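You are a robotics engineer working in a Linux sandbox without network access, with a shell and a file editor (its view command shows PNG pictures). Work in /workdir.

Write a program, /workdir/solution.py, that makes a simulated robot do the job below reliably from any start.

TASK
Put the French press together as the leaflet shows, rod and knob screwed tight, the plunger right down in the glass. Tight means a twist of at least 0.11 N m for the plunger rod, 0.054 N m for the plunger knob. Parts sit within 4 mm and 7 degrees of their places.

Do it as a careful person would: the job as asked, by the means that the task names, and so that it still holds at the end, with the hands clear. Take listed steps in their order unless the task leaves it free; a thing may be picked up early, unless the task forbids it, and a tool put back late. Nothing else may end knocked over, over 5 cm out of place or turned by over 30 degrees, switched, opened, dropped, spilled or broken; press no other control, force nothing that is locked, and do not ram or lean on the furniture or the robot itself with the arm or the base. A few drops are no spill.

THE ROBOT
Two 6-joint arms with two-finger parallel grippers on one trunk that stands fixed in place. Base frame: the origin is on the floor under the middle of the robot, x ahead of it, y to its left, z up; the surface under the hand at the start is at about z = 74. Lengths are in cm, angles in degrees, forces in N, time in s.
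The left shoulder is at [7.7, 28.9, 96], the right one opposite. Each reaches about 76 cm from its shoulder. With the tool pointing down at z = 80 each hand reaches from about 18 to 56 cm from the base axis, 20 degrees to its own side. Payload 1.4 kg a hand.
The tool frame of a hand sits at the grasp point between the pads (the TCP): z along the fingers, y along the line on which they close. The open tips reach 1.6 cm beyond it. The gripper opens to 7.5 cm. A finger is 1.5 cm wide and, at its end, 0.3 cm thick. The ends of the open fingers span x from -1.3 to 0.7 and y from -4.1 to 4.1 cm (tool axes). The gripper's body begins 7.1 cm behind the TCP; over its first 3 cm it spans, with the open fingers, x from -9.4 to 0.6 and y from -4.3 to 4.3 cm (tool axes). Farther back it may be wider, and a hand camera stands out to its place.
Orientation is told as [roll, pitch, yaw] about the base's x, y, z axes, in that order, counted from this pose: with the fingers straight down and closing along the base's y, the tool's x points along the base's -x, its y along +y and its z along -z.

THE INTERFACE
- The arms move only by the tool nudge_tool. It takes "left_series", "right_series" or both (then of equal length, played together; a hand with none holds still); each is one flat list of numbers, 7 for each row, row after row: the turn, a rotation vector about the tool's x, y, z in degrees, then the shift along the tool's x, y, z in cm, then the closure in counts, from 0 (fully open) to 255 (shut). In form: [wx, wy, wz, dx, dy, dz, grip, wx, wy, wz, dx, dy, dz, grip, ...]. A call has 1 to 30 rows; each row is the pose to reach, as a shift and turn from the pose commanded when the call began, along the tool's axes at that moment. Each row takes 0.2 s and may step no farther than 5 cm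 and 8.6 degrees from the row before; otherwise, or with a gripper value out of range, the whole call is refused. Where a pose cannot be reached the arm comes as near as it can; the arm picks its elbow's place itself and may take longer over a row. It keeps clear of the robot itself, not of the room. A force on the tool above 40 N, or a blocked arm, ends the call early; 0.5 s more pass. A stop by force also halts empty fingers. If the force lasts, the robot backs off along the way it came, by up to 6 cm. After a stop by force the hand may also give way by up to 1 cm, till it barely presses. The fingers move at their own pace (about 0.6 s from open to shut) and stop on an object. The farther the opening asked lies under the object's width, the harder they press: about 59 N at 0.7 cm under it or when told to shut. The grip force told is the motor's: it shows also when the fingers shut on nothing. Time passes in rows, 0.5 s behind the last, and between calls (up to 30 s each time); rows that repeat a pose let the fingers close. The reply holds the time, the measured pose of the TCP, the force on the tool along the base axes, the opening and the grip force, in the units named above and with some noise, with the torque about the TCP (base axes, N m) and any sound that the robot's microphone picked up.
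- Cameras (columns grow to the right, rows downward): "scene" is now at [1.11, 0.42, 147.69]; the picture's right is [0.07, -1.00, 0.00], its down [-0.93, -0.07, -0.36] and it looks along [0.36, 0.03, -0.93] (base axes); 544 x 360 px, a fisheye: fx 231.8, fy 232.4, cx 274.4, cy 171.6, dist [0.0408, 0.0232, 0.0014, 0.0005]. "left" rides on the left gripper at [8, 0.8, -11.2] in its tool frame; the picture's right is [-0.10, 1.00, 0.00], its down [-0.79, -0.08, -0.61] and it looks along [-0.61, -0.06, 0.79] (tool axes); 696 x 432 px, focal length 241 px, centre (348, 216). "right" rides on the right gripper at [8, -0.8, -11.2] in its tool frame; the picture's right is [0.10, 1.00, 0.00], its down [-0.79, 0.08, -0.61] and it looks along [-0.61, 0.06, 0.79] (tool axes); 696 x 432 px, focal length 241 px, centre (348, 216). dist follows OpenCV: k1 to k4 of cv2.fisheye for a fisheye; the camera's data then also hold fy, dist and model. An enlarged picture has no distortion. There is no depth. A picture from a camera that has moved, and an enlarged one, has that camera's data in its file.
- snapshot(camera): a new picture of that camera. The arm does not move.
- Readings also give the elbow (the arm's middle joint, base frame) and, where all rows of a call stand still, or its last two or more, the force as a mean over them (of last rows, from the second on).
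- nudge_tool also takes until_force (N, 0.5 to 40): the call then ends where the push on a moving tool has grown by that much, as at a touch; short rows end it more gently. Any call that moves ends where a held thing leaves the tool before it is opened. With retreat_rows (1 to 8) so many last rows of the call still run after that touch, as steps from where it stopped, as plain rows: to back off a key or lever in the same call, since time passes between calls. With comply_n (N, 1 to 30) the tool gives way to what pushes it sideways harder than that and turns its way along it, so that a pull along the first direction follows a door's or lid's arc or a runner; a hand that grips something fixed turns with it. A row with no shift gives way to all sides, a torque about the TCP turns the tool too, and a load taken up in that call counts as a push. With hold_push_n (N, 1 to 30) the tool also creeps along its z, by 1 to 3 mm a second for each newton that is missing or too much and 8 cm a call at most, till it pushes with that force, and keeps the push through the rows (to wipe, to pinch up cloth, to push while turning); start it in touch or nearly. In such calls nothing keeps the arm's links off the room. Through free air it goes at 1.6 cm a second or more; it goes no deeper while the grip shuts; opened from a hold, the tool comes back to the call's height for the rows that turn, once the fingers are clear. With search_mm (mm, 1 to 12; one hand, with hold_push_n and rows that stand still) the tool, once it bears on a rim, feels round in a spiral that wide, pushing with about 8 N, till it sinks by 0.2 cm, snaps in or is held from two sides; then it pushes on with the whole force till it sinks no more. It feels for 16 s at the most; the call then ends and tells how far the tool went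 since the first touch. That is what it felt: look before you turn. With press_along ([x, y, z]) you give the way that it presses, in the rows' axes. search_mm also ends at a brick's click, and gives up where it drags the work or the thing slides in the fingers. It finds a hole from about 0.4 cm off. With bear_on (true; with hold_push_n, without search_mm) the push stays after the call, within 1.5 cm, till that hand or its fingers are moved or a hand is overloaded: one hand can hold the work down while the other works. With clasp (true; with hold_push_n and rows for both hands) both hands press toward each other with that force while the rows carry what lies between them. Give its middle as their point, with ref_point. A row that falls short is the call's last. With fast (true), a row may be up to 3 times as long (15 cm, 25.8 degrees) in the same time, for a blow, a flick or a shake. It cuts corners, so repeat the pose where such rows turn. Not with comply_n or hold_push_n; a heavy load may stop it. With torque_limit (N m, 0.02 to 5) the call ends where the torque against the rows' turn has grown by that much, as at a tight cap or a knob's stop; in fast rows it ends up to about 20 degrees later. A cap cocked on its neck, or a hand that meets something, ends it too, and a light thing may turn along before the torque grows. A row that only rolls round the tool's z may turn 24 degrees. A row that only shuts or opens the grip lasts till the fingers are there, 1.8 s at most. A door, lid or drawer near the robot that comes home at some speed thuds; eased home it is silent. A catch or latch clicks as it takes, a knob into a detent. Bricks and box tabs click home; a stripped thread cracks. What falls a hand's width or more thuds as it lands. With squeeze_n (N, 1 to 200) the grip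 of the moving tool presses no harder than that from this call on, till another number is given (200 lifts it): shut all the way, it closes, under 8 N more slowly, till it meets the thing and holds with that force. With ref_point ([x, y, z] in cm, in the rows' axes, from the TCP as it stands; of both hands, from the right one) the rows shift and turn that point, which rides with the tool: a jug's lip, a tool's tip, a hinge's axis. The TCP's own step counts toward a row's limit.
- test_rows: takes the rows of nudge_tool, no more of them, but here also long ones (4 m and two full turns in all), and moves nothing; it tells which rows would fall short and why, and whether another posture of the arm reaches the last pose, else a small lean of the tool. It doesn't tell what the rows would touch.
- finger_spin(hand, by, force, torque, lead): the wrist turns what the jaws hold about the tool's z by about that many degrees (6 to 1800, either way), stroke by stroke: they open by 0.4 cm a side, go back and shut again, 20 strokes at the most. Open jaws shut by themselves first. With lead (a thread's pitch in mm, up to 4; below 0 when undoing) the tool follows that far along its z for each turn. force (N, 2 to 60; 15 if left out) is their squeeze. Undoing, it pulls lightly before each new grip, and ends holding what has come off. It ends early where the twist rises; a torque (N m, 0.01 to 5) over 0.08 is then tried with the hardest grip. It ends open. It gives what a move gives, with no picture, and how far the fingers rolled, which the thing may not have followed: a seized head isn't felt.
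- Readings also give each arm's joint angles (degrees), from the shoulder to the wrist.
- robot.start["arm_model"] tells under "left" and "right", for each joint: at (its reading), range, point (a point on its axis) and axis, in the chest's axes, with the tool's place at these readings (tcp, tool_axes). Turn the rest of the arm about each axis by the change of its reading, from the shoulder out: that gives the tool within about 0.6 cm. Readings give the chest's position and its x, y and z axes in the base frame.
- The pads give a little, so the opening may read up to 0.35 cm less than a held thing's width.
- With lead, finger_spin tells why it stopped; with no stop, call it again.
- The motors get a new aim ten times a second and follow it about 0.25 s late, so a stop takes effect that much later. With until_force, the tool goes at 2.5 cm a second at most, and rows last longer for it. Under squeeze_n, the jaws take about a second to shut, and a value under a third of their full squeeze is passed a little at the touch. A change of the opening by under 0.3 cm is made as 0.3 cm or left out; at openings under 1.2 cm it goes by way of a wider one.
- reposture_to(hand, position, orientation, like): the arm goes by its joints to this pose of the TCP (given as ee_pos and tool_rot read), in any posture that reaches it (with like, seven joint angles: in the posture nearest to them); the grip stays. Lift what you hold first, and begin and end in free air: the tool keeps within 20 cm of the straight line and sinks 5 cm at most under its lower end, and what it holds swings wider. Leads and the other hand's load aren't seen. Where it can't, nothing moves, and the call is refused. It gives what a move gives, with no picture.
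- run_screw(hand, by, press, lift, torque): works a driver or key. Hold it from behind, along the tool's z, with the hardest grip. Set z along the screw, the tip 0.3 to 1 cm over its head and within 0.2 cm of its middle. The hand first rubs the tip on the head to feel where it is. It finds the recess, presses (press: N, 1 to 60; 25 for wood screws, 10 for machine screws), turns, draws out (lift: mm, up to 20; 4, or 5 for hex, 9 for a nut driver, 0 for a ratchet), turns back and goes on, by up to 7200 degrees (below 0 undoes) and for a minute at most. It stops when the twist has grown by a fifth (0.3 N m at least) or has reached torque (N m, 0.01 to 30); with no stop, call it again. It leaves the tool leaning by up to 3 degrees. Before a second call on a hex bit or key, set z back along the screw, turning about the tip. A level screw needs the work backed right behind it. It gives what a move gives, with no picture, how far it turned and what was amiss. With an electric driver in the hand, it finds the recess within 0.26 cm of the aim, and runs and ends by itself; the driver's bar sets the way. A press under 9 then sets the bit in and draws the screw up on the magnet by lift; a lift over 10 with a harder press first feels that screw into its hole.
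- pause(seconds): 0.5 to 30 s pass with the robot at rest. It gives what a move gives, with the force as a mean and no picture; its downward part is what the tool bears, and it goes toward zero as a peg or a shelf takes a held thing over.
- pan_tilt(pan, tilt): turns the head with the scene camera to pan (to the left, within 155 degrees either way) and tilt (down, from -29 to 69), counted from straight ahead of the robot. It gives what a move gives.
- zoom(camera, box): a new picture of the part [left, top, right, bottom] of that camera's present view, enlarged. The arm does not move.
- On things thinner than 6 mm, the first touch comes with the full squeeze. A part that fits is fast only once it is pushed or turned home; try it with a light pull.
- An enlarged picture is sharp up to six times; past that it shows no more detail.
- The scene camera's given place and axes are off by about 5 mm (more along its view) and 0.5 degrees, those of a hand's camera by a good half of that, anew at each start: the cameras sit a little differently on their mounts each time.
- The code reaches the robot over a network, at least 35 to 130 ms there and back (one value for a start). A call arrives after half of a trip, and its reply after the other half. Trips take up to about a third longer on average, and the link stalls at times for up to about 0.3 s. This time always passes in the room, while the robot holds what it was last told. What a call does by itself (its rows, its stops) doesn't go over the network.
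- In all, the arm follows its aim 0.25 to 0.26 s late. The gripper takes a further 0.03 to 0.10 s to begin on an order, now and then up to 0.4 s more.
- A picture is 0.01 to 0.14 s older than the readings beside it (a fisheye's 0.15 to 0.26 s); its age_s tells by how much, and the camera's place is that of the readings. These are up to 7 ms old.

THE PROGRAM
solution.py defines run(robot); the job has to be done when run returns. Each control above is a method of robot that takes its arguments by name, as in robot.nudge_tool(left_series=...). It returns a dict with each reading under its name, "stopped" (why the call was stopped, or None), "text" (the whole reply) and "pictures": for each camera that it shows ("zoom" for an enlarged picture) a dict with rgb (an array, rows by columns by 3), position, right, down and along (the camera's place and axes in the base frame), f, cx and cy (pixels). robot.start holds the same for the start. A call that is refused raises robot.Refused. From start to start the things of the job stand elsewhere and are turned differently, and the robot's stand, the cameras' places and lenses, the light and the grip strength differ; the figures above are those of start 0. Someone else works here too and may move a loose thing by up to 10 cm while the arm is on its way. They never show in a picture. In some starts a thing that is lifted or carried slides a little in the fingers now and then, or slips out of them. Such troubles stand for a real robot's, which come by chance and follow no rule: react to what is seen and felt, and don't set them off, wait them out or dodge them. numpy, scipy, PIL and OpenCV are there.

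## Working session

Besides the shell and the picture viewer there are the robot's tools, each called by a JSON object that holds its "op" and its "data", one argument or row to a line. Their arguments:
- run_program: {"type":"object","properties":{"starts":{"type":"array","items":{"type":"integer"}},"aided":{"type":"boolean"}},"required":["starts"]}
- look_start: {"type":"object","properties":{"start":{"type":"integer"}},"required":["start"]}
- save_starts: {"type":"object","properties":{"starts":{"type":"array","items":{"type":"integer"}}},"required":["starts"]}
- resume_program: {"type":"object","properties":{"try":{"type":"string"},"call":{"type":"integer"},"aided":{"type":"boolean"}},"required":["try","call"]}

Start 0 reads:
clock: 0.0
left_ee_pos: [31.81, 10.62, 98.55]
left_tool_rot: [-0.1, -0.8, -0.1]
left_contact_force: [0.1, -0.2, 0.6]
left_wrist_torque: [-0.01, 0.0, -0.01]
left_grip_width: 7.5
left_grip_force: 0.1
left_joint angles: [32.9, 18.6, 0.0, 81.5, 79.2, 90.4, 32.8]
left_elbow: [14.71, 24.39, 121.0]
right_ee_pos: [28.93, -16.76, 98.42]
right_tool_rot: [-0.1, -0.3, 0.2]
right_contact_force: [0.1, 0.0, -0.8]
right_wrist_torque: [0.0, -0.04, -0.04]
right_grip_width: 7.5
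right_grip_force: 0.1
right_joint angles: [26.0, 6.7, 0.0, 96.5, 76.6, 90.2, 25.8]
right_elbow: [10.6, -27.8, 122.2]
chest position: [0.0, 0.02, 96.0]
chest axes: [[1.0, 0.0, 0.0], [0.0, 1.0, 0.0], [0.0, 0.0, 1.0]]
head pan, tilt: [4.2, 68.8]
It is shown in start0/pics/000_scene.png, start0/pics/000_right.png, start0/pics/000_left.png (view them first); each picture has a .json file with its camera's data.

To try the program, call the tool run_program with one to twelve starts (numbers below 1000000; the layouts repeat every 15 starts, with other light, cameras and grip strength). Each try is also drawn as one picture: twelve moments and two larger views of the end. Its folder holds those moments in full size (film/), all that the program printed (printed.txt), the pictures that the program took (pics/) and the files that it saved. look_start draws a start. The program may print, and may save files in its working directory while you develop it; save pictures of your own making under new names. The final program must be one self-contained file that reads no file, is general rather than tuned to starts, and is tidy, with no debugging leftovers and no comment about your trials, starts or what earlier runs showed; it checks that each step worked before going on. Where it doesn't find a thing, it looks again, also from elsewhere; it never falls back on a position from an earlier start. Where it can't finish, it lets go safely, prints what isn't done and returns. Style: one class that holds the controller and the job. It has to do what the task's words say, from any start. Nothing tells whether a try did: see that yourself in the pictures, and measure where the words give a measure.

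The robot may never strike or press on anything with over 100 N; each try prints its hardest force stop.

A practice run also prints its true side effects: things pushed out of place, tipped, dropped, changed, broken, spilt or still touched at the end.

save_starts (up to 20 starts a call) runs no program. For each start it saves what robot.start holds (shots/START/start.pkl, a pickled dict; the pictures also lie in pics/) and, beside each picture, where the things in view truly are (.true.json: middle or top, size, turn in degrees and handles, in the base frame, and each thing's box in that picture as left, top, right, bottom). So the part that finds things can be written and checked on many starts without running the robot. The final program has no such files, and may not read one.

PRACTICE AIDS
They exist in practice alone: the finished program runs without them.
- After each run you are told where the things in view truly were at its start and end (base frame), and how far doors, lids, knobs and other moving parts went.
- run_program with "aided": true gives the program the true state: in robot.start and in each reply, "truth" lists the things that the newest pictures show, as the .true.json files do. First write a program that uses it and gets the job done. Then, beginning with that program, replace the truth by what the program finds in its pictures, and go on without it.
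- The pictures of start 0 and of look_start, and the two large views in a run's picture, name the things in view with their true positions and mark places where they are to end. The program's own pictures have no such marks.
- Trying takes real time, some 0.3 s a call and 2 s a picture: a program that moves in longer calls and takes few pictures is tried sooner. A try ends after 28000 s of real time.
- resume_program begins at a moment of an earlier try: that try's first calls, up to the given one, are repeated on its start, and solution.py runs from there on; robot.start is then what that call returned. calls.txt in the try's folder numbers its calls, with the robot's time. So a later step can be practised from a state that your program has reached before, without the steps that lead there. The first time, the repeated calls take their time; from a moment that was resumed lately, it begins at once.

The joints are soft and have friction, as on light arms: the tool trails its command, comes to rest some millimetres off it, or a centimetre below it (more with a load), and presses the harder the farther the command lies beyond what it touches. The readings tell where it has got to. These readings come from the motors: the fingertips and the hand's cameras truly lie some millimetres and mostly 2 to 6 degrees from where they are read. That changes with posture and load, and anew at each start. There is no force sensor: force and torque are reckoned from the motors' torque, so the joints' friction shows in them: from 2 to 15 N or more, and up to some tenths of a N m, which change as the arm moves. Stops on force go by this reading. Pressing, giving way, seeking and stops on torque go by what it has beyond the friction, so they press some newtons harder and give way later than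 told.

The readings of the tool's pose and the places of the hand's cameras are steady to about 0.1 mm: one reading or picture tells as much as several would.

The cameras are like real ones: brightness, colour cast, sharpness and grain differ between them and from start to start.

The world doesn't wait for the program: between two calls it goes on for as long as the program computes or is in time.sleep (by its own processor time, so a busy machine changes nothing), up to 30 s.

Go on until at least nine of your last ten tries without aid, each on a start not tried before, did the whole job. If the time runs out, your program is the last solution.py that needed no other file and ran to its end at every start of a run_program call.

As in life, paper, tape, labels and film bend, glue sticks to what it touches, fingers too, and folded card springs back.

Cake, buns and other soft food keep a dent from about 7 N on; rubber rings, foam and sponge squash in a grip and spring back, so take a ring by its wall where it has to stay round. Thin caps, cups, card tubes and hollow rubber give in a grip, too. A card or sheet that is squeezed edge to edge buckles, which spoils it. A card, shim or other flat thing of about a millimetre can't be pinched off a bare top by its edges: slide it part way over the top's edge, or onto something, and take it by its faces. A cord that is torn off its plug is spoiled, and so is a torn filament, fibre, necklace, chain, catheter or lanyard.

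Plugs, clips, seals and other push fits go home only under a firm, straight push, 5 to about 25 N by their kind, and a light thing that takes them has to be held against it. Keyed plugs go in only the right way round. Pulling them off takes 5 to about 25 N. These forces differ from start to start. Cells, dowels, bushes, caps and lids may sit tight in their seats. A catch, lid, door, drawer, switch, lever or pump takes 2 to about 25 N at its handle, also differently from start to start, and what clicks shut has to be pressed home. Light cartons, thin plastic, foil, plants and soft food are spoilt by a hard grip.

```bash
cd /workdir; ls -laR . | head -50; cat start0/pics/*.json; nproc; free -g; python3 -V
```

```text
.:
total 16
drwxr-xr-x  4 agent agent 4096 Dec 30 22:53 .
drwxr-xr-x 22 root  root  4096 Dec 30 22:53 ..
drwxr-xr-x  2 agent agent 4096 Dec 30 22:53 pics
drwxr-xr-x  3 agent agent 4096 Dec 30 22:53 start0

./pics:
total 8
drwxr-xr-x 2 agent agent 4096 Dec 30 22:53 .
drwxr-xr-x 4 agent agent 4096 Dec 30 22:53 ..

./start0:
total 12
drwxr-xr-x 3 agent agent 4096 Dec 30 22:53 .
drwxr-xr-x 4 agent agent 4096 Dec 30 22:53 ..
drwxr-xr-x 2 agent agent 4096 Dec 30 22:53 pics

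./start0/pics:
total 904
drwxr-xr-x 2 agent agent   4096 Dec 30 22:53 .
drwxr-xr-x 3 agent agent   4096 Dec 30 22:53 ..
-rw-r--r-- 1 agent agent    196 Jan  1  1970 000_left.json
-rw-r--r-- 1 agent agent 313028 Jan  1  1970 000_left.png
-rw-r--r-- 1 agent agent    198 Jan  1  1970 000_right.json
-rw-r--r-- 1 agent agent 345367 Jan  1  1970 000_right.png
-rw-r--r-- 1 agent agent    268 Jan  1  1970 000_scene.json
-rw-r--r-- 1 agent agent 239885 Jan  1  1970 000_scene.png
{"position": [23.65, 11.42, 109.54], "right": [0.0983, 0.9952, -0.0004], "down": [0.7782, -0.0766, 0.6233], "along": [0.6203, -0.0616, -0.782], "f": 240.7, "cx": 348.0, "cy": 216.0, "age_s": 0.12}{"position": [20.83, -17.49, 109.64], "right": [-0.1022, 0.9947, -0.0018], "down": [0.7834, 0.0816, 0.6163], "along": [0.6132, 0.0615, -0.7875], "f": 240.7, "cx": 348.0, "cy": 216.0, "age_s": 0.124}{"position": [1.11, 0.42, 147.69], "right": [0.0732, -0.9973, 0.0], "down": [-0.9295, -0.0682, -0.3624], "along": [0.3614, 0.0265, -0.932], "f": 231.8, "cx": 274.4, "cy": 171.6, "fy": 232.4, "dist": [0.0408, 0.0232, 0.0014, 0.0005], "model": "fisheye", "age_s": 0.196}2
               total        used        free      shared  buff/cache   available
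Mem:               3           0           3           0           0           3
Swap:              0           0           0
Python 3.13.15
```

View /workdir/start0/pics/000_scene.png

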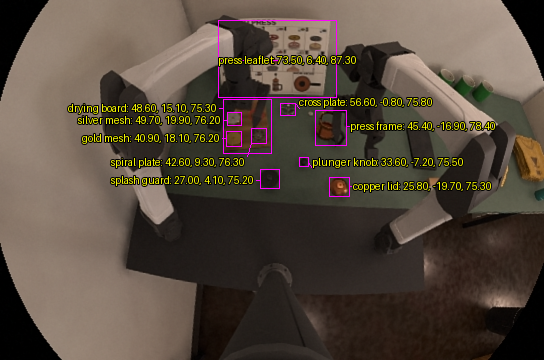

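View /workdir/start0/pics/000_right.png

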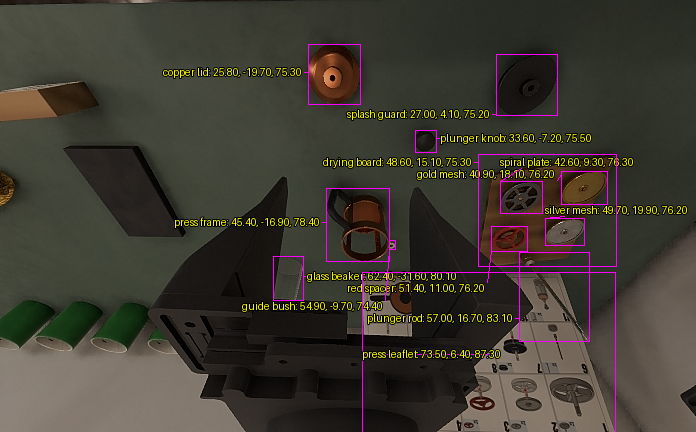

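View /workdir/start0/pics/000_left.png

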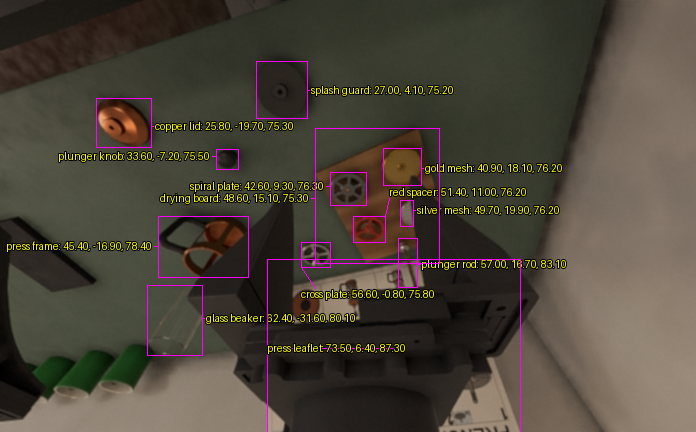

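{"op": "save_starts", "data": {
  "starts": [0,1,2,3,4,5,6,7,8,9,10,11,12,13,14]
}}

```text
shots/0: start.pkl, pics/000_scene.true.json, pics/000_right.true.json, pics/000_left.true.json
shots/1: start.pkl, pics/000_scene.true.json, pics/000_right.true.json, pics/000_left.true.json
shots/2: start.pkl, pics/000_scene.true.json, pics/000_right.true.json, pics/000_left.true.json
shots/3: start.pkl, pics/000_scene.true.json, pics/000_right.true.json, pics/000_left.true.json
shots/4: start.pkl, pics/000_scene.true.json, pics/000_right.true.json, pics/000_left.true.json
shots/5: start.pkl, pics/000_scene.true.json, pics/000_right.true.json, pics/000_left.true.json
shots/6: start.pkl, pics/000_scene.true.json, pics/000_right.true.json, pics/000_left.true.json
shots/7: start.pkl, pics/000_scene.true.json, pics/000_right.true.json, pics/000_left.true.json
shots/8: start.pkl, pics/000_scene.true.json, pics/000_right.true.json, pics/000_left.true.json
shots/9: start.pkl, pics/000_scene.true.json, pics/000_right.true.json, pics/000_left.true.json
shots/10: start.pkl, pics/000_scene.true.json, pics/000_right.true.json, pics/000_left.true.json
shots/11: start.pkl, pics/000_scene.true.json, pics/000_right.true.json, pics/000_left.true.json
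shots/12: start.pkl, pics/000_scene.true.json, pics/000_right.true.json, pics/000_left.true.json
shots/13: start.pkl, pics/000_scene.true.json, pics/000_right.true.json, pics/000_left.true.json
shots/14: start.pkl, pics/000_scene.true.json, pics/000_right.true.json, pics/000_left.true.json
```

{"op": "look_start", "data": {
  "start": 1
}}

```text
clock: 0.0
left_ee_pos: [28.08, 18.22, 101.27]
left_tool_rot: [0.2, -0.4, -0.1]
left_contact_force: [0.2, 0.1, 0.0]
left_wrist_torque: [-0.05, -0.04, -0.02]
left_grip_width: 7.51
left_grip_force: 0.1
left_joint angles: [24.2, 4.0, 0.0, 93.0, 82.8, 90.3, 24.1]
left_elbow: [9.52, 28.41, 122.31]
right_ee_pos: [29.72, -40.89, 98.1]
right_tool_rot: [-0.7, -0.1, -0.4]
right_contact_force: [-0.1, -0.3, 0.1]
right_wrist_torque: [-0.01, 0.01, -0.02]
right_grip_width: 7.51
right_grip_force: 0.2
right_joint angles: [-20.8, 6.1, 0.0, 98.0, 75.6, 90.7, -20.5]
right_elbow: [10.51, -31.7, 122.3]
chest position: [0.01, 0.01, 96.0]
chest axes: [[1.0, -0.0004, 0.0], [0.0004, 1.0, 0.0], [0.0, 0.0, 1.0]]
head pan, tilt: [20.7, 48.3]
pictures: runs/002_start1/pics/000_scene.png, runs/002_start1/pics/000_right.png, runs/002_start1/pics/000_left.png
```

```bash
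cd /workdir; cat shots/0/pics/000_right.true.json; echo; cat shots/0/pics/000_scene.true.json; echo; python3 -c "
import pickle
d=pickle.load(open('shots/0/start.pkl','rb'))
for k,v in d.items():
    if k=='pictures':
        for c,p in v.items(): print(c,{a:(b if a!='rgb' else b.shape) for a,b in p.items()})
    else: print(k,repr(v))
"; pip list 2>/dev/null
```

```text
{"time_s": 0.0, "things": [{"name": "press frame", "centre": [45.4, -16.9, 78.4], "size": [12.2, 7.3, 8.8], "yaw": -138.0, "tilt": 0, "foot_top_z": [74.0, 82.8], "handles": [[41.6, -20.3, 78.8]], "box": [326, 188, 389, 261]}, {"name": "glass beaker", "centre": [62.4, -31.6, 80.1], "size": [6.6, 6.6, 12.2], "yaw": 131.0, "tilt": 0, "foot_top_z": [74.0, 86.2], "box": [273, 256, 303, 300]}, {"name": "cross plate", "centre": [56.6, -0.8, 75.8], "size": [5.8, 5.8, 3.6], "yaw": 88.0, "tilt": 0, "foot_top_z": [74.0, 77.6]}, {"name": "silver mesh", "centre": [49.7, 19.9, 76.2], "size": [5.8, 5.8, 0.4], "yaw": -79.0, "tilt": 0, "foot_top_z": [76.0, 76.4], "box": [545, 218, 584, 245]}, {"name": "red spacer", "centre": [51.4, 11.0, 76.2], "size": [5.8, 5.8, 0.4], "yaw": -79.0, "tilt": 0, "foot_top_z": [76.0, 76.4], "box": [491, 226, 527, 251]}, {"name": "gold mesh", "centre": [40.9, 18.1, 76.2], "size": [5.8, 5.8, 0.4], "yaw": -79.0, "tilt": 0, "foot_top_z": [76.0, 76.4], "box": [561, 171, 607, 204]}, {"name": "spiral plate", "centre": [42.6, 9.3, 76.3], "size": [5.8, 5.8, 0.6], "yaw": -79.0, "tilt": 0, "foot_top_z": [76.0, 76.6], "box": [500, 181, 542, 213]}, {"name": "splash guard", "centre": [27.0, 4.1, 75.2], "size": [6.6, 6.6, 2.4], "yaw": 120.0, "tilt": 0, "foot_top_z": [74.0, 76.4], "box": [496, 54, 557, 115]}, {"name": "copper lid", "centre": [25.8, -19.7, 75.3], "size": [6.5, 6.5, 2.7], "yaw": -129.0, "tilt":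 0, "foot_top_z": [74.0, 76.7], "box": [308, 44, 360, 104]}, {"name": "guide bush", "centre": [54.9, -9.7, 74.4], "size": [1.6, 1.5, 0.9], "yaw": -10.0, "tilt": 0, "foot_top_z": [74.0, 74.9], "box": [389, 240, 395, 249]}, {"name": "plunger rod", "centre": [57.0, 16.7, 83.1], "size": [1.6, 1.6, 16.7], "yaw": -169.0, "tilt": 0, "foot_top_z": [74.8, 91.5], "box": [519, 252, 589, 341]}, {"name": "plunger knob", "centre": [33.6, -7.2, 75.5], "size": [2.7, 2.7, 3.0], "yaw": 25.0, "tilt": 0, "foot_top_z": [74.0, 77.0], "box": [415, 130, 436, 152]}, {"name": "drying board", "centre": [48.6, 15.1, 75.3], "size": [17.0, 22.0, 2.6], "yaw": -79.0, "tilt": 0, "foot_top_z": [74.0, 76.6], "box": [478, 154, 616, 266]}, {"name": "press leaflet", "centre": [73.5, 6.4, 87.3], "size": [42.0, 19.3, 26.5], "yaw": -87.0, "tilt": 0, "foot_top_z": [74.0, 100.5], "box": [362, 272, 615, 432]}]}
{"time_s": 0.0, "things": [{"name": "press frame", "centre": [45.4, -16.9, 78.4], "size": [12.2, 7.3, 8.8], "yaw": -138.0, "tilt": 0, "foot_top_z": [74.0, 82.8], "handles": [[41.6, -20.3, 78.8]], "box": [315, 110, 346, 145]}, {"name": "glass beaker", "centre": [62.4, -31.6, 80.1], "size": [6.6, 6.6, 12.2], "yaw": 131.0, "tilt": 0, "foot_top_z": [74.0, 86.2]}, {"name": "cross plate", "centre": [56.6, -0.8, 75.8], "size": [5.8, 5.8, 3.6], "yaw": 88.0, "tilt": 0, "foot_top_z": [74.0, 77.6], "box": [280, 103, 295, 115]}, {"name": "silver mesh", "centre": [49.7, 19.9, 76.2], "size": [5.8, 5.8, 0.4], "yaw": -79.0, "tilt": 0, "foot_top_z": [76.0, 76.4], "box": [227, 112, 241, 125]}, {"name": "red spacer", "centre": [51.4, 11.0, 76.2], "size": [5.8, 5.8, 0.4], "yaw": -79.0, "tilt": 0, "foot_top_z": [76.0, 76.4]}, {"name": "gold mesh", "centre": [40.9, 18.1, 76.2], "size": [5.8, 5.8, 0.4], "yaw": -79.0, "tilt": 0, "foot_top_z":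 [76.0, 76.4], "box": [226, 131, 241, 146]}, {"name": "spiral plate", "centre": [42.6, 9.3, 76.3], "size": [5.8, 5.8, 0.6], "yaw": -79.0, "tilt": 0, "foot_top_z": [76.0, 76.6], "box": [251, 128, 266, 143]}, {"name": "splash guard", "centre": [27.0, 4.1, 75.2], "size": [6.6, 6.6, 2.4], "yaw": 120.0, "tilt": 0, "foot_top_z": [74.0, 76.4], "box": [260, 169, 279, 188]}, {"name": "copper lid", "centre": [25.8, -19.7, 75.3], "size": [6.5, 6.5, 2.7], "yaw": -129.0, "tilt": 0, "foot_top_z": [74.0, 76.7], "box": [329, 177, 349, 196]}, {"name": "guide bush", "centre": [54.9, -9.7, 74.4], "size": [1.6, 1.5, 0.9], "yaw": -10.0, "tilt": 0, "foot_top_z": [74.0, 74.9]}, {"name": "plunger rod", "centre": [57.0, 16.7, 83.1], "size": [1.6, 1.6, 16.7], "yaw": -169.0, "tilt": 0, "foot_top_z": [74.8, 91.5]}, {"name": "plunger knob", "centre": [33.6, -7.2, 75.5], "size": [2.7, 2.7, 3.0], "yaw": 25.0, "tilt": 0, "foot_top_z": [74.0, 77.0], "box": [299, 157, 308, 166]}, {"name": "drying board", "centre": [48.6, 15.1, 75.3], "size": [17.0, 22.0, 2.6], "yaw": -79.0, "tilt": 0, "foot_top_z": [74.0, 76.6], "box": [223, 99, 271, 153]}, {"name": "press leaflet", "centre": [73.5, 6.4, 87.3], "size": [42.0, 19.3, 26.5], "yaw": -87.0, "tilt": 0, "foot_top_z": [74.0, 100.5], "box": [218, 20, 336, 97]}]}
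stopped None
text 'clock: 0.0\nleft_ee_pos: [31.81, 10.62, 98.55]\nleft_tool_rot: [-0.1, -0.8, -0.1]\nleft_contact_force: [0.1, -0.2, 0.6]\nleft_wrist_torque: [-0.01, 0.0, -0.01]\nleft_grip_width: 7.5\nleft_grip_force: 0.1\nleft_joint angles: [32.9, 18.6, 0.0, 81.5, 79.2, 90.4, 32.8]\nleft_elbow: [14.71, 24.39, 121.0]\nright_ee_pos: [28.93, -16.76, 98.42]\nright_tool_rot: [-0.1, -0.3, 0.2]\nright_contact_force: [0.1, 0.0, -0.8]\nright_wrist_torque: [0.0, -0.04, -0.04]\nright_grip_width: 7.5\nright_grip_force: 0.1\nright_joint angles: [26.0, 6.7, 0.0, 96.5, 76.6, 90.2, 25.8]\nright_elbow: [10.6, -27.8, 122.2]\nchest position: [0.0, 0.02, 96.0]\nchest axes: [[1.0, 0.0, 0.0], [0.0, 1.0, 0.0], [0.0, 0.0, 1.0]]\nhead pan, tilt: [4.2, 68.8]'
clock 0.0
left_ee_pos [31.81, 10.62, 98.55]
left_tool_rot [-0.1, -0.8, -0.1]
left_contact_force [0.1, -0.2, 0.6]
left_wrist_torque [-0.01, 0.0, -0.01]
left_grip_width 7.5
left_grip_force 0.1
left_joint angles [32.9, 18.6, 0.0, 81.5, 79.2, 90.4, 32.8]
left_elbow [14.71, 24.39, 121.0]
right_ee_pos [28.93, -16.76, 98.42]
right_tool_rot [-0.1, -0.3, 0.2]
right_contact_force [0.1, 0.0, -0.8]
right_wrist_torque [0.0, -0.04, -0.04]
right_grip_width 7.5
right_grip_force 0.1
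right_joint angles [26.0, 6.7, 0.0, 96.5, 76.6, 90.2, 25.8]
right_elbow [10.6, -27.8, 122.2]
chest position [0.0, 0.02, 96.0]
chest axes [[1.0, 0.0, 0.0], [0.0, 1.0, 0.0], [0.0, 0.0, 1.0]]
head pan, tilt [4.2, 68.8]
scene {'position': array([  1.11,   0.42, 147.69]), 'right': array([ 0.0732, -0.9973,  0.    ]), 'down': array([-0.9295, -0.0682, -0.3624]), 'along': array([ 0.3614,  0.0265, -0.932 ]), 'f': 231.8, 'cx': 274.4, 'cy': 171.6, 'fy': 232.4, 'dist': array([0.0408, 0.0232, 0.0014, 0.0005]), 'model': 'fisheye', 'age_s': 0.196, 'rgb': (360, 544, 3)}
right {'position': array([ 20.83, -17.49, 109.64]), 'right': array([-0.1022,  0.9947, -0.0018]), 'down': array([0.7834, 0.0816, 0.6163]), 'along': array([ 0.6132,  0.0615, -0.7875]), 'f': 240.7, 'cx': 348.0, 'cy': 216.0, 'age_s': 0.124, 'rgb': (432, 696, 3)}
left {'position': array([ 23.65,  11.42, 109.54]), 'right': array([ 9.830e-02,  9.952e-01, -4.000e-04]), 'down': array([ 0.7782, -0.0766,  0.6233]), 'along': array([ 0.6203, -0.0616, -0.782 ]), 'f': 240.7, 'cx': 348.0, 'cy': 216.0, 'age_s': 0.12, 'rgb': (432, 696, 3)}
arm_model {'left': {'at': [32.85, 18.56, 0.0, 81.5, 79.19, 90.35, 32.76], 'range': [[-148.0, 173.0], [-88.0, 118.0], [0.0, 0.0], [2.0, 175.0], [-88.0, 88.0], [2.0, 178.0], [-118.0, 118.0]], 'point': [[6.0, 30.0, -4.09], [7.68, 28.91, 0.0], [7.68, 28.91, 0.0], [14.74, 24.35, 25.03], [35.88, 10.7, 26.65], [39.28, 8.51, 19.31], [36.02, 10.64, 15.72]], 'axis': [[0.0, 0.0, -1.0], [0.5425, 0.8401, 0.0], [0.0, 0.0, 0.0], [0.5425, 0.8401, 0.0], [0.5425, 0.8401, 0.0], [0.84, -0.5424, 0.013], [-0.0143, 0.0019, 0.9999]], 'slides': [False, False, False, False, False, False, False], 'tcp': [31.8, 10.63, 2.56], 'tool_axes': [[-0.9999, 0.0015, -0.0143], [0.0015, 1.0, -0.0019], [0.0143, -0.0019, -0.9999]]}, 'right': {'at':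 [26.03, 6.69, 0.0, 96.49, 76.58, 90.22, 25.81], 'range': [[-148.0, 173.0], [-88.0, 118.0], [0.0, 0.0], [2.0, 175.0], [-88.0, 88.0], [2.0, 178.0], [-118.0, 118.0]], 'point': [[6.0, -30.0, -4.09], [7.8, -29.12, 0.0], [7.8, -29.12, 0.0], [10.56, -27.77, 26.22], [33.22, -16.7, 26.48], [36.8, -14.95, 19.09], [33.27, -16.69, 15.55]], 'axis': [[0.0, 0.0, 1.0], [-0.4389, 0.8985, 0.0], [0.0, 0.0, 0.0], [-0.4389, 0.8985, 0.0], [-0.4389, 0.8985, 0.0], [-0.8985, -0.4389, -0.0042], [0.0054, -0.0017, -1.0]], 'slides': [False, False, False, False, False, False, False], 'tcp': [28.94, -16.73, 2.42], 'tool_axes': [[-1.0, -0.0039, -0.0054], [-0.0039, 1.0, -0.0017], [0.0054, -0.0017, -1.0]]}}
```

View /workdir/runs/002_start1/pics/000_scene.png

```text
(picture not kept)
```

```bash
cd /workdir; cat > lay.py <<'E'
import json,glob,pickle,sys
for s in sorted(int(x.split('/')[1]) for x in glob.glob('shots/*')):
    T={}
    for f in glob.glob(f'shots/{s}/pics/*.true.json'):
        for t in json.load(open(f))['things']: T[t['name']]=t
    d=pickle.load(open(f'shots/{s}/start.pkl','rb'))
    print('==',s,d['left_ee_pos'],d['right_ee_pos'],d['head pan, tilt'],d['chest position'])
    for n in sorted(T):
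        t=T[n]; print('   %-16s'%n,t['centre'],t['size'],t['yaw'],t['tilt'],t['foot_top_z'],t.get('handles',''))
E
python3 lay.py
```

```text
== 0 [31.81, 10.62, 98.55] [28.93, -16.76, 98.42] [4.2, 68.8] [0.0, 0.02, 96.0]
   copper lid       [25.8, -19.7, 75.3] [6.5, 6.5, 2.7] -129.0 0 [74.0, 76.7] 
   cross plate      [56.6, -0.8, 75.8] [5.8, 5.8, 3.6] 88.0 0 [74.0, 77.6] 
   drying board     [48.6, 15.1, 75.3] [17.0, 22.0, 2.6] -79.0 0 [74.0, 76.6] 
   glass beaker     [62.4, -31.6, 80.1] [6.6, 6.6, 12.2] 131.0 0 [74.0, 86.2] 
   gold mesh        [40.9, 18.1, 76.2] [5.8, 5.8, 0.4] -79.0 0 [76.0, 76.4] 
   guide bush       [54.9, -9.7, 74.4] [1.6, 1.5, 0.9] -10.0 0 [74.0, 74.9] 
   plunger knob     [33.6, -7.2, 75.5] [2.7, 2.7, 3.0] 25.0 0 [74.0, 77.0] 
   plunger rod      [57.0, 16.7, 83.1] [1.6, 1.6, 16.7] -169.0 0 [74.8, 91.5] 
   press frame      [45.4, -16.9, 78.4] [12.2, 7.3, 8.8] -138.0 0 [74.0, 82.8] [[41.6, -20.3, 78.8]]
   press leaflet    [73.5, 6.4, 87.3] [42.0, 19.3, 26.5] -87.0 0 [74.0, 100.5] 
   red spacer       [51.4, 11.0, 76.2] [5.8, 5.8, 0.4] -79.0 0 [76.0, 76.4] 
   silver mesh      [49.7, 19.9, 76.2] [5.8, 5.8, 0.4] -79.0 0 [76.0, 76.4] 
   spiral plate     [42.6, 9.3, 76.3] [5.8, 5.8, 0.6] -79.0 0 [76.0, 76.6] 
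   splash guard     [27.0, 4.1, 75.2] [6.6, 6.6, 2.4] 120.0 0 [74.0, 76.4] 
== 1 [28.08, 18.22, 101.27] [29.72, -40.89, 98.1] [20.7, 48.3] [0.01, 0.01, 96.0]
   copper lid       [40.7, -9.9, 75.3] [6.5, 6.5, 2.7] 9.0 0 [74.0, 76.7] 
   cross plate      [59.3, -10.8, 75.8] [5.8, 5.8, 3.6] -100.0 0 [74.0, 77.6] 
   drying board     [41.7, 26.2, 75.3] [17.0, 22.0, 2.6] -91.0 0 [74.0, 76.6] 
   glass beaker     [48.9, 2.6, 80.1] [6.6, 6.6, 12.2] 124.0 0 [74.0, 86.2] 
   gold mesh        [34.8, 30.8, 76.2] [5.8, 5.8, 0.4] -91.0 0 [76.0, 76.4] 
   guide bush       [52.2, -22.3, 74.4] [1.6, 1.5, 0.9] 160.0 0 [74.0, 74.9] 
   plunger knob     [42.9, -20.2, 75.5] [2.7, 2.7, 3.0] 80.0 0 [74.0, 77.0] 
   plunger rod      [50.2, 26.0, 83.1] [1.6, 1.6, 16.7] 179.0 0 [74.8, 91.5] 
   press frame      [62.6, 16.8, 78.4] [12.2, 7.3, 8.8] 28.0 0 [74.0, 82.8] [[67.1, 19.2, 78.8]]
   price sign       [38.0, -47.0, 77.0] [8.0, 3.0, 6.0] -86.0 0 [74.0, 80.0] 
   red spacer       [43.6, 21.6, 76.2] [5.8, 5.8, 0.4] -91.0 0 [76.0, 76.4] 
   silver mesh      [43.8, 30.6, 76.2] [5.8, 5.8, 0.4] -91.0 0 [76.0, 76.4] 
   slate            [54.0, -46.0, 74.7] [11.0, 18.0, 1.4] -90.0 0 [74.0, 75.4] 
   spiral plate     [34.6, 21.8, 76.3] [5.8, 5.8, 0.6] -91.0 0 [76.0, 76.6] 
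   splash guard     [37.9, -29.3, 75.2] [6.6, 6.6, 2.4] -130.0 0 [74.0, 76.4] 
== 2 [26.09, 8.13, 98.48] [28.87, -16.6, 101.63] [-10.3, 37.0] [-0.02, 0.01, 96.0]
   copper lid       [69.6, -23.2, 75.3] [6.5, 6.5, 2.7] -42.0 0 [74.0, 76.7] 
   cross plate      [39.5, 16.4, 75.8] [5.8, 5.8, 3.6] 128.0 0 [74.0, 77.6] 
   drying board     [59.0, 20.8, 75.3] [17.0, 22.0, 2.6] -103.0 0 [74.0, 76.6] 
   glass beaker     [58.0, -33.9, 80.1] [6.6, 6.6, 12.2] -109.0 0 [74.0, 86.2] 
   gold mesh        [53.3, 26.8, 76.2] [5.8, 5.8, 0.4] -103.0 0 [76.0, 76.4] 
   guide bush       [34.2, -19.6, 74.4] [1.6, 1.5, 0.9] -99.0 0 [74.0, 74.9] 
   plunger knob     [38.1, -11.1, 75.5] [2.7, 2.7, 3.0] 24.0 0 [74.0, 77.0] 
   plunger rod      [67.3, 18.8, 83.1] [1.6, 1.6, 16.7] 167.0 0 [74.8, 91.5] 
   press frame      [49.5, -20.0, 78.4] [12.2, 7.3, 8.8] 126.0 0 [74.0, 82.8] [[46.5, -15.8, 78.8]]
   red spacer       [59.9, 16.0, 76.2] [5.8, 5.8, 0.4] -103.0 0 [76.0, 76.4] 
   silver mesh      [62.0, 24.7, 76.2] [5.8, 5.8, 0.4] -103.0 0 [76.0, 76.4] 
   spiral plate     [51.2, 18.1, 76.3] [5.8, 5.8, 0.6] -103.0 0 [76.0, 76.6] 
   splash guard     [51.2, -2.9, 75.2] [6.6, 6.6, 2.4] -71.0 0 [74.0, 76.4] 
== 3 [33.89, 20.52, 98.5] [27.51, -44.42, 98.24] [0.1, 68.8] [-0.0, -0.01, 96.0]
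   copper lid       [36.4, 1.1, 75.3] [6.5, 6.5, 2.7] 96.0 0 [74.0, 76.7] 
   cross plate      [62.3, -26.3, 75.8] [5.8, 5.8, 3.6] 56.0 0 [74.0, 77.6] 
   drying board     [53.7, 21.7, 75.3] [17.0, 22.0, 2.6] -86.0 0 [74.0, 76.6] 
   glass beaker     [49.7, -23.9, 80.1] [6.6, 6.6, 12.2] -59.0 0 [74.0, 86.2] 
   gold mesh        [46.4, 25.7, 76.2] [5.8, 5.8, 0.4] -86.0 0 [76.0, 76.4] 
   guide bush       [46.1, -11.2, 74.4] [1.6, 1.5, 0.9] 26.0 0 [74.0, 74.9] 
   plunger knob     [29.3, -14.4, 75.5] [2.7, 2.7, 3.0] -153.0 0 [74.0, 77.0] 
   plunger rod      [62.2, 22.3, 83.1] [1.6, 1.6, 16.7] -176.0 0 [74.8, 91.5] 
   press frame      [57.8, -4.6, 78.4] [12.2, 7.3, 8.8] -144.0 0 [74.0, 82.8] [[53.6, -7.6, 78.8]]
   price sign       [33.0, -57.0, 77.0] [8.0, 3.0, 6.0] -86.0 0 [74.0, 80.0] 
   red spacer       [56.0, 17.4, 76.2] [5.8, 5.8, 0.4] -86.0 0 [76.0, 76.4] 
   silver mesh      [55.4, 26.4, 76.2] [5.8, 5.8, 0.4] -86.0 0 [76.0, 76.4] 
   slate            [49.0, -56.0, 74.7] [11.0, 18.0, 1.4] -90.0 0 [74.0, 75.4] 
   spiral plate     [47.0, 16.8, 76.3] [5.8, 5.8, 0.6] -86.0 0 [76.0, 76.6] 
   splash guard     [31.4, -23.2, 75.2] [6.6, 6.6, 2.4] -71.0 0 [74.0, 76.4] 
== 4 [29.41, 16.08, 98.48] [30.91, -12.1, 98.58] [-20.7, 68.5] [-0.0, -0.0, 96.01]
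   copper lid       [50.4, -40.3, 75.3] [6.5, 6.5, 2.7] -46.0 0 [74.0, 76.7] 
   cross plate      [63.2, -3.1, 75.8] [5.8, 5.8, 3.6] -3.0 0 [74.0, 77.6] 
   drying board     [48.5, 22.0, 75.3] [17.0, 22.0, 2.6] -120.0 0 [74.0, 76.6] 
   glass beaker     [49.3, -25.8, 80.1] [6.6, 6.6, 12.2] -71.0 0 [74.0, 86.2] 
   gold mesh        [44.6, 29.4, 76.2] [5.8, 5.8, 0.4] -120.0 0 [76.0, 76.4] 
   guide bush       [31.5, -10.6, 74.4] [1.6, 1.5, 0.9] 101.0 0 [74.0, 74.9] 
   plunger knob     [42.8, -16.3, 75.5] [2.7, 2.7, 3.0] -121.0 0 [74.0, 77.0] 
   plunger rod      [55.8, 17.8, 83.1] [1.6, 1.6, 16.7] 150.0 0 [74.8, 91.5] 
   press frame      [69.0, -14.8, 78.4] [12.2, 7.3, 8.8] 74.0 0 [74.0, 82.8] [[70.4, -9.9, 78.8]]
   red spacer       [48.0, 17.1, 76.2] [5.8, 5.8, 0.4] -120.0 0 [76.0, 76.4] 
   silver mesh      [52.4, 24.9, 76.2] [5.8, 5.8, 0.4] -120.0 0 [76.0, 76.4] 
   spiral plate     [40.2, 21.6, 76.3] [5.8, 5.8, 0.6] -120.0 0 [76.0, 76.6] 
   splash guard     [52.1, -6.8, 75.2] [6.6, 6.6, 2.4] 19.0 0 [74.0, 76.4] 
== 5 [30.21, 13.9, 98.48] [26.22, -7.28, 98.4] [22.1, 41.8] [-0.01, 0.01, 96.0]
   copper lid       [39.7, -27.6, 75.3] [6.5, 6.5, 2.7] 2.0 0 [74.0, 76.7] 
   cross plate      [38.2, 9.2, 75.8] [5.8, 5.8, 3.6] 171.0 0 [74.0, 77.6] 
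   drying board     [55.5, 20.7, 75.3] [17.0, 22.0, 2.6] -94.0 0 [74.0, 76.6] 
   glass beaker     [53.9, -26.9, 80.1] [6.6, 6.6, 12.2] -163.0 0 [74.0, 86.2] 
   gold mesh        [48.9, 25.7, 76.2] [5.8, 5.8, 0.4] -94.0 0 [76.0, 76.4] 
   guide bush       [36.2, -5.7, 74.4] [1.6, 1.5, 0.9] -83.0 0 [74.0, 74.9] 
   plunger knob     [40.3, 1.2, 75.5] [2.7, 2.7, 3.0] 24.0 0 [74.0, 77.0] 
   plunger rod      [64.0, 20.1, 83.1] [1.6, 1.6, 16.7] 176.0 0 [74.8, 91.5] 
   press frame      [48.5, -10.4, 78.4] [12.2, 7.3, 8.8] -98.0 0 [74.0, 82.8] [[47.7, -15.5, 78.8]]
   red spacer       [57.2, 16.1, 76.2] [5.8, 5.8, 0.4] -94.0 0 [76.0, 76.4] 
   silver mesh      [57.8, 25.1, 76.2] [5.8, 5.8, 0.4] -94.0 0 [76.0, 76.4] 
   spiral plate     [48.2, 16.7, 76.3] [5.8, 5.8, 0.6] -94.0 0 [76.0, 76.6] 
   splash guard     [58.7, -14.2, 75.2] [6.6, 6.6, 2.4] 10.0 0 [74.0, 76.4] 
== 6 [23.89, 13.37, 103.39] [30.61, -13.02, 98.45] [13.4, 61.8] [-0.0, 0.01, 96.0]
   copper lid       [62.9, -29.0, 75.3] [6.5, 6.5, 2.7] -170.0 0 [74.0, 76.7] 
   cross plate      [45.3, 1.8, 75.8] [5.8, 5.8, 3.6] 6.0 0 [74.0, 77.6] 
   drying board     [49.2, 21.9, 75.3] [17.0, 22.0, 2.6] -74.0 0 [74.0, 76.6] 
   glass beaker     [71.8, -19.7, 80.1] [6.6, 6.6, 12.2] 99.0 0 [74.0, 86.2] 
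   gold mesh        [41.3, 24.3, 76.2] [5.8, 5.8, 0.4] -74.0 0 [76.0, 76.4] 
   guide bush       [63.1, -13.0, 74.4] [1.6, 1.5, 0.9] -165.0 0 [74.0, 74.9] 
   plunger knob     [53.8, -21.6, 75.5] [2.7, 2.7, 3.0] 171.0 0 [74.0, 77.0] 
   plunger rod      [57.4, 24.3, 83.1] [1.6, 1.6, 16.7] -164.0 0 [74.8, 91.5] 
   press frame      [45.9, -11.4, 78.4] [12.2, 7.3, 8.8] -171.0 0 [74.0, 82.8] [[40.8, -12.2, 78.8]]
   red spacer       [52.4, 18.2, 76.2] [5.8, 5.8, 0.4] -74.0 0 [76.0, 76.4] 
   silver mesh      [49.9, 26.8, 76.2] [5.8, 5.8, 0.4] -74.0 0 [76.0, 76.4] 
   spiral plate     [43.8, 15.6, 76.3] [5.8, 5.8, 0.6] -74.0 0 [76.0, 76.6] 
   splash guard     [59.8, 1.8, 75.2] [6.6, 6.6, 2.4] 7.0 0 [74.0, 76.4] 
== 7 [30.07, 14.13, 98.44] [26.13, -46.54, 98.22] [-27.1, 68.8] [-0.01, 0.01, 96.01]
   copper lid       [35.0, -34.5, 75.3] [6.5, 6.5, 2.7] -180.0 0 [74.0, 76.7] 
   cross plate      [56.2, -0.7, 75.8] [5.8, 5.8, 3.6] -1.0 0 [74.0, 77.6] 
   drying board     [43.8, 25.6, 75.3] [17.0, 22.0, 2.6] -85.0 0 [74.0, 76.6] 
   glass beaker     [64.4, -10.9, 80.1] [6.6, 6.6, 12.2] -84.0 0 [74.0, 86.2] 
   gold mesh        [36.4, 29.5, 76.2] [5.8, 5.8, 0.4] -85.0 0 [76.0, 76.4] 
   guide bush       [48.0, -28.2, 74.4] [1.6, 1.5, 0.9] 4.0 0 [74.0, 74.9] 
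   plunger knob     [52.1, -34.4, 75.5] [2.7, 2.7, 3.0] 165.0 0 [74.0, 77.0] 
   plunger rod      [52.3, 26.3, 83.1] [1.6, 1.6, 16.7] -175.0 0 [74.8, 91.5] 
   press frame      [49.3, -12.2, 78.4] [12.2, 7.3, 8.8] -157.0 0 [74.0, 82.8] [[44.5, -14.2, 78.8]]
   price sign       [38.0, -52.0, 77.0] [8.0, 3.0, 6.0] -86.0 0 [74.0, 80.0] 
   red spacer       [46.2, 21.3, 76.2] [5.8, 5.8, 0.4] -85.0 0 [76.0, 76.4] 
   silver mesh      [45.4, 30.3, 76.2] [5.8, 5.8, 0.4] -85.0 0 [76.0, 76.4] 
   slate            [54.0, -51.0, 74.7] [11.0, 18.0, 1.4] -90.0 0 [74.0, 75.4] 
   spiral plate     [37.2, 20.5, 76.3] [5.8, 5.8, 0.6] -85.0 0 [76.0, 76.6] 
   splash guard     [70.6, -28.4, 75.2] [6.6, 6.6, 2.4] -97.0 0 [74.0, 76.4] 
== 8 [29.42, 15.54, 98.45] [31.49, -11.12, 98.43] [-9.0, 68.8] [0.01, -0.01, 95.97]
   copper lid       [47.1, -29.1, 75.3] [6.5, 6.5, 2.7] -53.0 0 [74.0, 76.7] 
   cross plate      [39.9, -2.4, 75.8] [5.8, 5.8, 3.6] 21.0 0 [74.0, 77.6] 
   drying board     [36.1, 24.2, 75.3] [17.0, 22.0, 2.6] -112.0 0 [74.0, 76.6] 
   glass beaker     [26.7, -16.7, 80.1] [6.6, 6.6, 12.2] 128.0 0 [74.0, 86.2] 
   gold mesh        [31.3, 31.0, 76.2] [5.8, 5.8, 0.4] -112.0 0 [76.0, 76.4] 
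   guide bush       [31.3, -3.7, 74.4] [1.6, 1.5, 0.9] -98.0 0 [74.0, 74.9] 
   plunger knob     [34.4, 6.2, 75.5] [2.7, 2.7, 3.0] -98.0 0 [74.0, 77.0] 
   plunger rod      [44.0, 21.0, 83.1] [1.6, 1.6, 16.7] 158.0 0 [74.8, 91.5] 
   press frame      [60.0, -12.3, 78.4] [12.2, 7.3, 8.8] 94.0 0 [74.0, 82.8] [[59.7, -7.1, 78.8]]
   press leaflet    [66.4, 21.6, 87.3] [42.0, 19.3, 26.5] -97.0 0 [74.0, 100.5] 
   red spacer       [36.2, 19.3, 76.2] [5.8, 5.8, 0.4] -112.0 0 [76.0, 76.4] 
   silver mesh      [39.6, 27.6, 76.2] [5.8, 5.8, 0.4] -112.0 0 [76.0, 76.4] 
   spiral plate     [27.9, 22.7, 76.3] [5.8, 5.8, 0.6] -112.0 0 [76.0, 76.6] 
   splash guard     [44.1, -12.9, 75.2] [6.6, 6.6, 2.4] 67.0 0 [74.0, 76.4] 
== 9 [29.45, 25.91, 98.42] [29.44, -41.3, 98.28] [22.6, 61.9] [-0.0, -0.0, 95.99]
   copper lid       [35.1, -20.6, 75.3] [6.5, 6.5, 2.7] 82.0 0 [74.0, 76.7] 
   cross plate      [52.6, -3.6, 75.8] [5.8, 5.8, 3.6] -79.0 0 [74.0, 77.6] 
   drying board     [47.4, 24.6, 75.3] [17.0, 22.0, 2.6] -103.0 0 [74.0, 76.6] 
   glass beaker     [62.8, -16.5, 80.1] [6.6, 6.6, 12.2] 85.0 0 [74.0, 86.2] 
   gold mesh        [41.5, 30.5, 76.2] [5.8, 5.8, 0.4] -103.0 0 [76.0, 76.4] 
   guide bush       [37.8, -12.9, 74.4] [1.6, 1.5, 0.9] 7.0 0 [74.0, 74.9] 
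   plunger knob     [52.9, -19.5, 75.5] [2.7, 2.7, 3.0] -67.0 0 [74.0, 77.0] 
   plunger rod      [55.7, 22.7, 83.1] [1.6, 1.6, 16.7] 167.0 0 [74.8, 91.5] 
   press frame      [51.4, 8.3, 78.4] [12.2, 7.3, 8.8] -2.0 0 [74.0, 82.8] [[56.6, 8.2, 78.8]]
   price sign       [28.0, -47.0, 77.0] [8.0, 3.0, 6.0] -86.0 0 [74.0, 80.0] 
   red spacer       [48.3, 19.8, 76.2] [5.8, 5.8, 0.4] -103.0 0 [76.0, 76.4] 
   silver mesh      [50.3, 28.6, 76.2] [5.8, 5.8, 0.4] -103.0 0 [76.0, 76.4] 
   slate            [44.0, -46.0, 74.7] [11.0, 18.0, 1.4] -90.0 0 [74.0, 75.4] 
   spiral plate     [39.5, 21.8, 76.3] [5.8, 5.8, 0.6] -103.0 0 [76.0, 76.6] 
   splash guard     [35.2, 3.0, 75.2] [6.6, 6.6, 2.4] 41.0 0 [74.0, 76.4] 
== 10 [30.21, 14.09, 98.55] [25.35, -47.54, 98.26] [-44.0, 50.2] [0.01, -0.01, 96.0]
   copper lid       [26.3, -36.9, 75.3] [6.5, 6.5, 2.7] 20.0 0 [74.0, 76.7] 
   cross plate      [51.4, -27.3, 75.8] [5.8, 5.8, 3.6] -152.0 0 [74.0, 77.6] 
   drying board     [42.3, 12.1, 75.3] [17.0, 22.0, 2.6] -99.0 0 [74.0, 76.6] 
   glass beaker     [49.9, -40.1, 80.1] [6.6, 6.6, 12.2] -23.0 0 [74.0, 86.2] 
   gold mesh        [36.1, 17.7, 76.2] [5.8, 5.8, 0.4] -99.0 0 [76.0, 76.4] 
   guide bush       [57.6, -20.6, 74.4] [1.6, 1.5, 0.9] -33.0 0 [74.0, 74.9] 
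   plunger knob     [37.7, -5.0, 75.5] [2.7, 2.7, 3.0] -50.0 0 [74.0, 77.0] 
   plunger rod      [50.7, 10.8, 83.1] [1.6, 1.6, 16.7] 171.0 0 [74.8, 91.5] 
   press frame      [55.7, -9.3, 78.4] [12.2, 7.3, 8.8] -7.0 0 [74.0, 82.8] [[60.8, -9.9, 78.8]]
   price sign       [28.0, -57.0, 77.0] [8.0, 3.0, 6.0] -86.0 0 [74.0, 80.0] 
   red spacer       [43.6, 7.3, 76.2] [5.8, 5.8, 0.4] -99.0 0 [76.0, 76.4] 
   silver mesh      [45.0, 16.2, 76.2] [5.8, 5.8, 0.4] -99.0 0 [76.0, 76.4] 
   slate            [44.0, -56.0, 74.7] [11.0, 18.0, 1.4] -90.0 0 [74.0, 75.4] 
   spiral plate     [34.7, 8.8, 76.3] [5.8, 5.8, 0.6] -99.0 0 [76.0, 76.6] 
   splash guard     [40.5, -16.3, 75.2] [6.6, 6.6, 2.4] -141.0 0 [74.0, 76.4] 
== 11 [31.56, 10.59, 98.52] [26.06, -46.23, 100.75] [-21.0, 59.8] [-0.01, 0.01, 96.01]
   copper lid       [71.7, -32.5, 75.3] [6.5, 6.5, 2.7] 19.0 0 [74.0, 76.7] 
   cross plate      [60.6, 1.9, 75.8] [5.8, 5.8, 3.6] -124.0 0 [74.0, 77.6] 
   drying board     [51.2, 20.0, 75.3] [17.0, 22.0, 2.6] -86.0 0 [74.0, 76.6] 
   glass beaker     [45.6, -43.5, 80.1] [6.6, 6.6, 12.2] -40.0 0 [74.0, 86.2] 
   gold mesh        [43.9, 24.0, 76.2] [5.8, 5.8, 0.4] -86.0 0 [76.0, 76.4] 
   plunger knob     [43.2, -1.0, 75.5] [2.7, 2.7, 3.0] 168.0 0 [74.0, 77.0] 
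   plunger rod      [59.7, 20.6, 83.1] [1.6, 1.6, 16.7] -176.0 0 [74.8, 91.5] 
   press frame      [49.7, -11.2, 78.4] [12.2, 7.3, 8.8] 177.0 0 [74.0, 82.8] [[44.6, -10.9, 78.8]]
   price sign       [43.0, -57.0, 77.0] [8.0, 3.0, 6.0] -86.0 0 [74.0, 80.0] 
   red spacer       [53.5, 15.6, 76.2] [5.8, 5.8, 0.4] -86.0 0 [76.0, 76.4] 
   silver mesh      [52.9, 24.6, 76.2] [5.8, 5.8, 0.4] -86.0 0 [76.0, 76.4] 
   slate            [59.0, -56.0, 74.7] [11.0, 18.0, 1.4] -90.0 0 [74.0, 75.4] 
   spiral plate     [44.5, 15.0, 76.3] [5.8, 5.8, 0.6] -86.0 0 [76.0, 76.6] 
   splash guard     [59.3, -30.7, 75.2] [6.6, 6.6, 2.4] -2.0 0 [74.0, 76.4] 
== 12 [26.47, 6.82, 98.45] [34.83, -26.37, 98.46] [-35.0, 56.6] [-0.0, 0.01, 95.99]
   copper lid       [21.4, 2.3, 75.3] [6.5, 6.5, 2.7] 54.0 0 [74.0, 76.7] 
   cross plate      [48.7, 25.4, 75.8] [5.8, 5.8, 3.6] 169.0 0 [74.0, 77.6] 
   drying board     [48.0, 7.8, 75.3] [17.0, 22.0, 2.6] -72.0 0 [74.0, 76.6] 
   glass beaker     [53.0, -27.1, 80.1] [6.6, 6.6, 12.2] 115.0 0 [74.0, 86.2] 
   gold mesh        [40.0, 9.9, 76.2] [5.8, 5.8, 0.4] -72.0 0 [76.0, 76.4] 
   plunger knob     [31.2, -35.7, 75.5] [2.7, 2.7, 3.0] 15.0 0 [74.0, 77.0] 
   plunger rod      [56.1, 10.4, 83.1] [1.6, 1.6, 16.7] -162.0 0 [74.8, 91.5] 
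   press frame      [38.2, -17.8, 78.4] [12.2, 7.3, 8.8] 124.0 0 [74.0, 82.8] [[35.3, -13.5, 78.8]]
   red spacer       [51.3, 4.1, 76.2] [5.8, 5.8, 0.4] -72.0 0 [76.0, 76.4] 
   silver mesh      [48.6, 12.7, 76.2] [5.8, 5.8, 0.4] -72.0 0 [76.0, 76.4] 
   slate            [44.0, -56.0, 74.7] [11.0, 18.0, 1.4] -90.0 0 [74.0, 75.4] 
   spiral plate     [42.8, 1.3, 76.3] [5.8, 5.8, 0.6] -72.0 0 [76.0, 76.6] 
   splash guard     [48.3, -38.8, 75.2] [6.6, 6.6, 2.4] 0.0 0 [74.0, 76.4] 
== 13 [30.32, 13.9, 98.48] [28.13, -43.49, 98.2] [-3.3, 40.8] [0.0, 0.0, 96.0]
   copper lid       [35.1, 1.3, 75.3] [6.5, 6.5, 2.7] -17.0 0 [74.0, 76.7] 
   cross plate      [47.5, -14.9, 75.8] [5.8, 5.8, 3.6] 7.0 0 [74.0, 77.6] 
   drying board     [49.1, 26.9, 75.3] [17.0, 22.0, 2.6] -78.0 0 [74.0, 76.6] 
   glass beaker     [57.0, -11.2, 80.1] [6.6, 6.6, 12.2] 154.0 0 [74.0, 86.2] 
   gold mesh        [41.3, 29.9, 76.2] [5.8, 5.8, 0.4] -78.0 0 [76.0, 76.4] 
   guide bush       [52.8, -28.8, 74.4] [1.6, 1.5, 0.9] -96.0 0 [74.0, 74.9] 
   plunger knob     [42.7, -7.4, 75.5] [2.7, 2.7, 3.0] 160.0 0 [74.0, 77.0] 
   plunger rod      [57.4, 28.6, 83.1] [1.6, 1.6, 16.7] -168.0 0 [74.8, 91.5] 
   press frame      [50.7, 3.9, 78.4] [12.2, 7.3, 8.8] -69.0 0 [74.0, 82.8] [[52.6, -0.9, 78.8]]
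   price sign       [28.0, -47.0, 77.0] [8.0, 3.0, 6.0] -86.0 0 [74.0, 80.0] 
   red spacer       [52.0, 22.9, 76.2] [5.8, 5.8, 0.4] -78.0 0 [76.0, 76.4] 
   silver mesh      [50.2, 31.7, 76.2] [5.8, 5.8, 0.4] -78.0 0 [76.0, 76.4] 
   slate            [44.0, -46.0, 74.7] [11.0, 18.0, 1.4] -90.0 0 [74.0, 75.4] 
   spiral plate     [43.1, 21.1, 76.3] [5.8, 5.8, 0.6] -78.0 0 [76.0, 76.6] 
   splash guard     [29.6, -14.3, 75.2] [6.6, 6.6, 2.4] -2.0 0 [74.0, 76.4] 
== 14 [26.71, 5.95, 98.49] [29.51, -15.7, 98.38] [-6.9, 59.5] [0.02, 0.01, 96.01]
   copper lid       [29.7, -6.7, 75.3] [6.5, 6.5, 2.7] 129.0 0 [74.0, 76.7] 
   cross plate      [41.2, 2.8, 75.8] [5.8, 5.8, 3.6] -14.0 0 [74.0, 77.6] 
   drying board     [37.4, 21.6, 75.3] [17.0, 22.0, 2.6] -95.0 0 [74.0, 76.6] 
   glass beaker     [52.1, -6.2, 80.1] [6.6, 6.6, 12.2] -161.0 0 [74.0, 86.2] 
   gold mesh        [30.8, 26.6, 76.2] [5.8, 5.8, 0.4] -95.0 0 [76.0, 76.4] 
   guide bush       [59.3, -19.9, 74.4] [1.6, 1.5, 0.9] -119.0 0 [74.0, 74.9] 
   plunger knob     [29.3, -30.2, 75.5] [2.7, 2.7, 3.0] -51.0 0 [74.0, 77.0] 
   plunger rod      [45.9, 20.9, 83.1] [1.6, 1.6, 16.7] 175.0 0 [74.8, 91.5] 
   press frame      [40.3, -23.8, 78.4] [12.2, 7.3, 8.8] -50.0 0 [74.0, 82.8] [[43.6, -27.8, 78.8]]
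   red spacer       [39.1, 16.9, 76.2] [5.8, 5.8, 0.4] -95.0 0 [76.0, 76.4] 
   silver mesh      [39.8, 25.9, 76.2] [5.8, 5.8, 0.4] -95.0 0 [76.0, 76.4] 
   spiral plate     [30.1, 17.6, 76.3] [5.8, 5.8, 0.6] -95.0 0 [76.0, 76.6] 
   splash guard     [27.9, -45.3, 75.2] [6.6, 6.6, 2.4] 130.0 0 [74.0, 76.4] 
```

```bash
cd /workdir; cat > solution.py <<'E'
import numpy as np, pickle
from PIL import Image
def run(robot):
    r=robot.reposture_to(hand='left',position=[20,45,105],orientation=[0,0,0]); print(r['text'])
    r=robot.reposture_to(hand='right',position=[20,-45,105],orientation=[0,0,0]); print(r['text'])
    r=robot.pan_tilt(pan=4,tilt=45); print(r['text']); print(r.keys())
    r=robot.snapshot(camera='scene'); print(r['text']); print(r.keys())
    p=r['pictures']['scene']
    def proj(X):
        d=np.array(X)-p['position']; v=np.array([d@p['right'],d@p['down'],d@p['along']])
        th=np.arctan2(np.hypot(v[0],v[1]),v[2]); k=p['dist']
        td=th*(1+k[0]*th**2+k[1]*th**4+k[2]*th**6+k[3]*th**8)
        u=v[:2]/np.hypot(v[0],v[1])*td
        return p['cx']+p['f']*u[0],p['cy']+p['fy']*u[1]
    T={t['name']:t for t in r['truth']}
    print(r['truth'])
    for n,w in [('press leaflet',70),('drying board',45),('press frame',45),('copper lid',45),('cross plate',45)]:
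        if n in T:
            u,v=proj(T[n]['centre'])
            z=robot.zoom(camera='scene',box=[int(u-w),int(v-w*0.66),int(u+w),int(v+w*0.66)])
            print(z['text'],{a:(b if a!='rgb' else b.shape) for a,b in z['pictures']['zoom'].items()})
    u,v=proj(T['press leaflet']['centre'])
    for du in(-30,30):
        for dv in (-18,22):
            z=robot.zoom(camera='scene',box=[int(u+du-45),int(v+dv-30),int(u+du+45),int(v+dv+30)])
E
```

```text
(no output)
```

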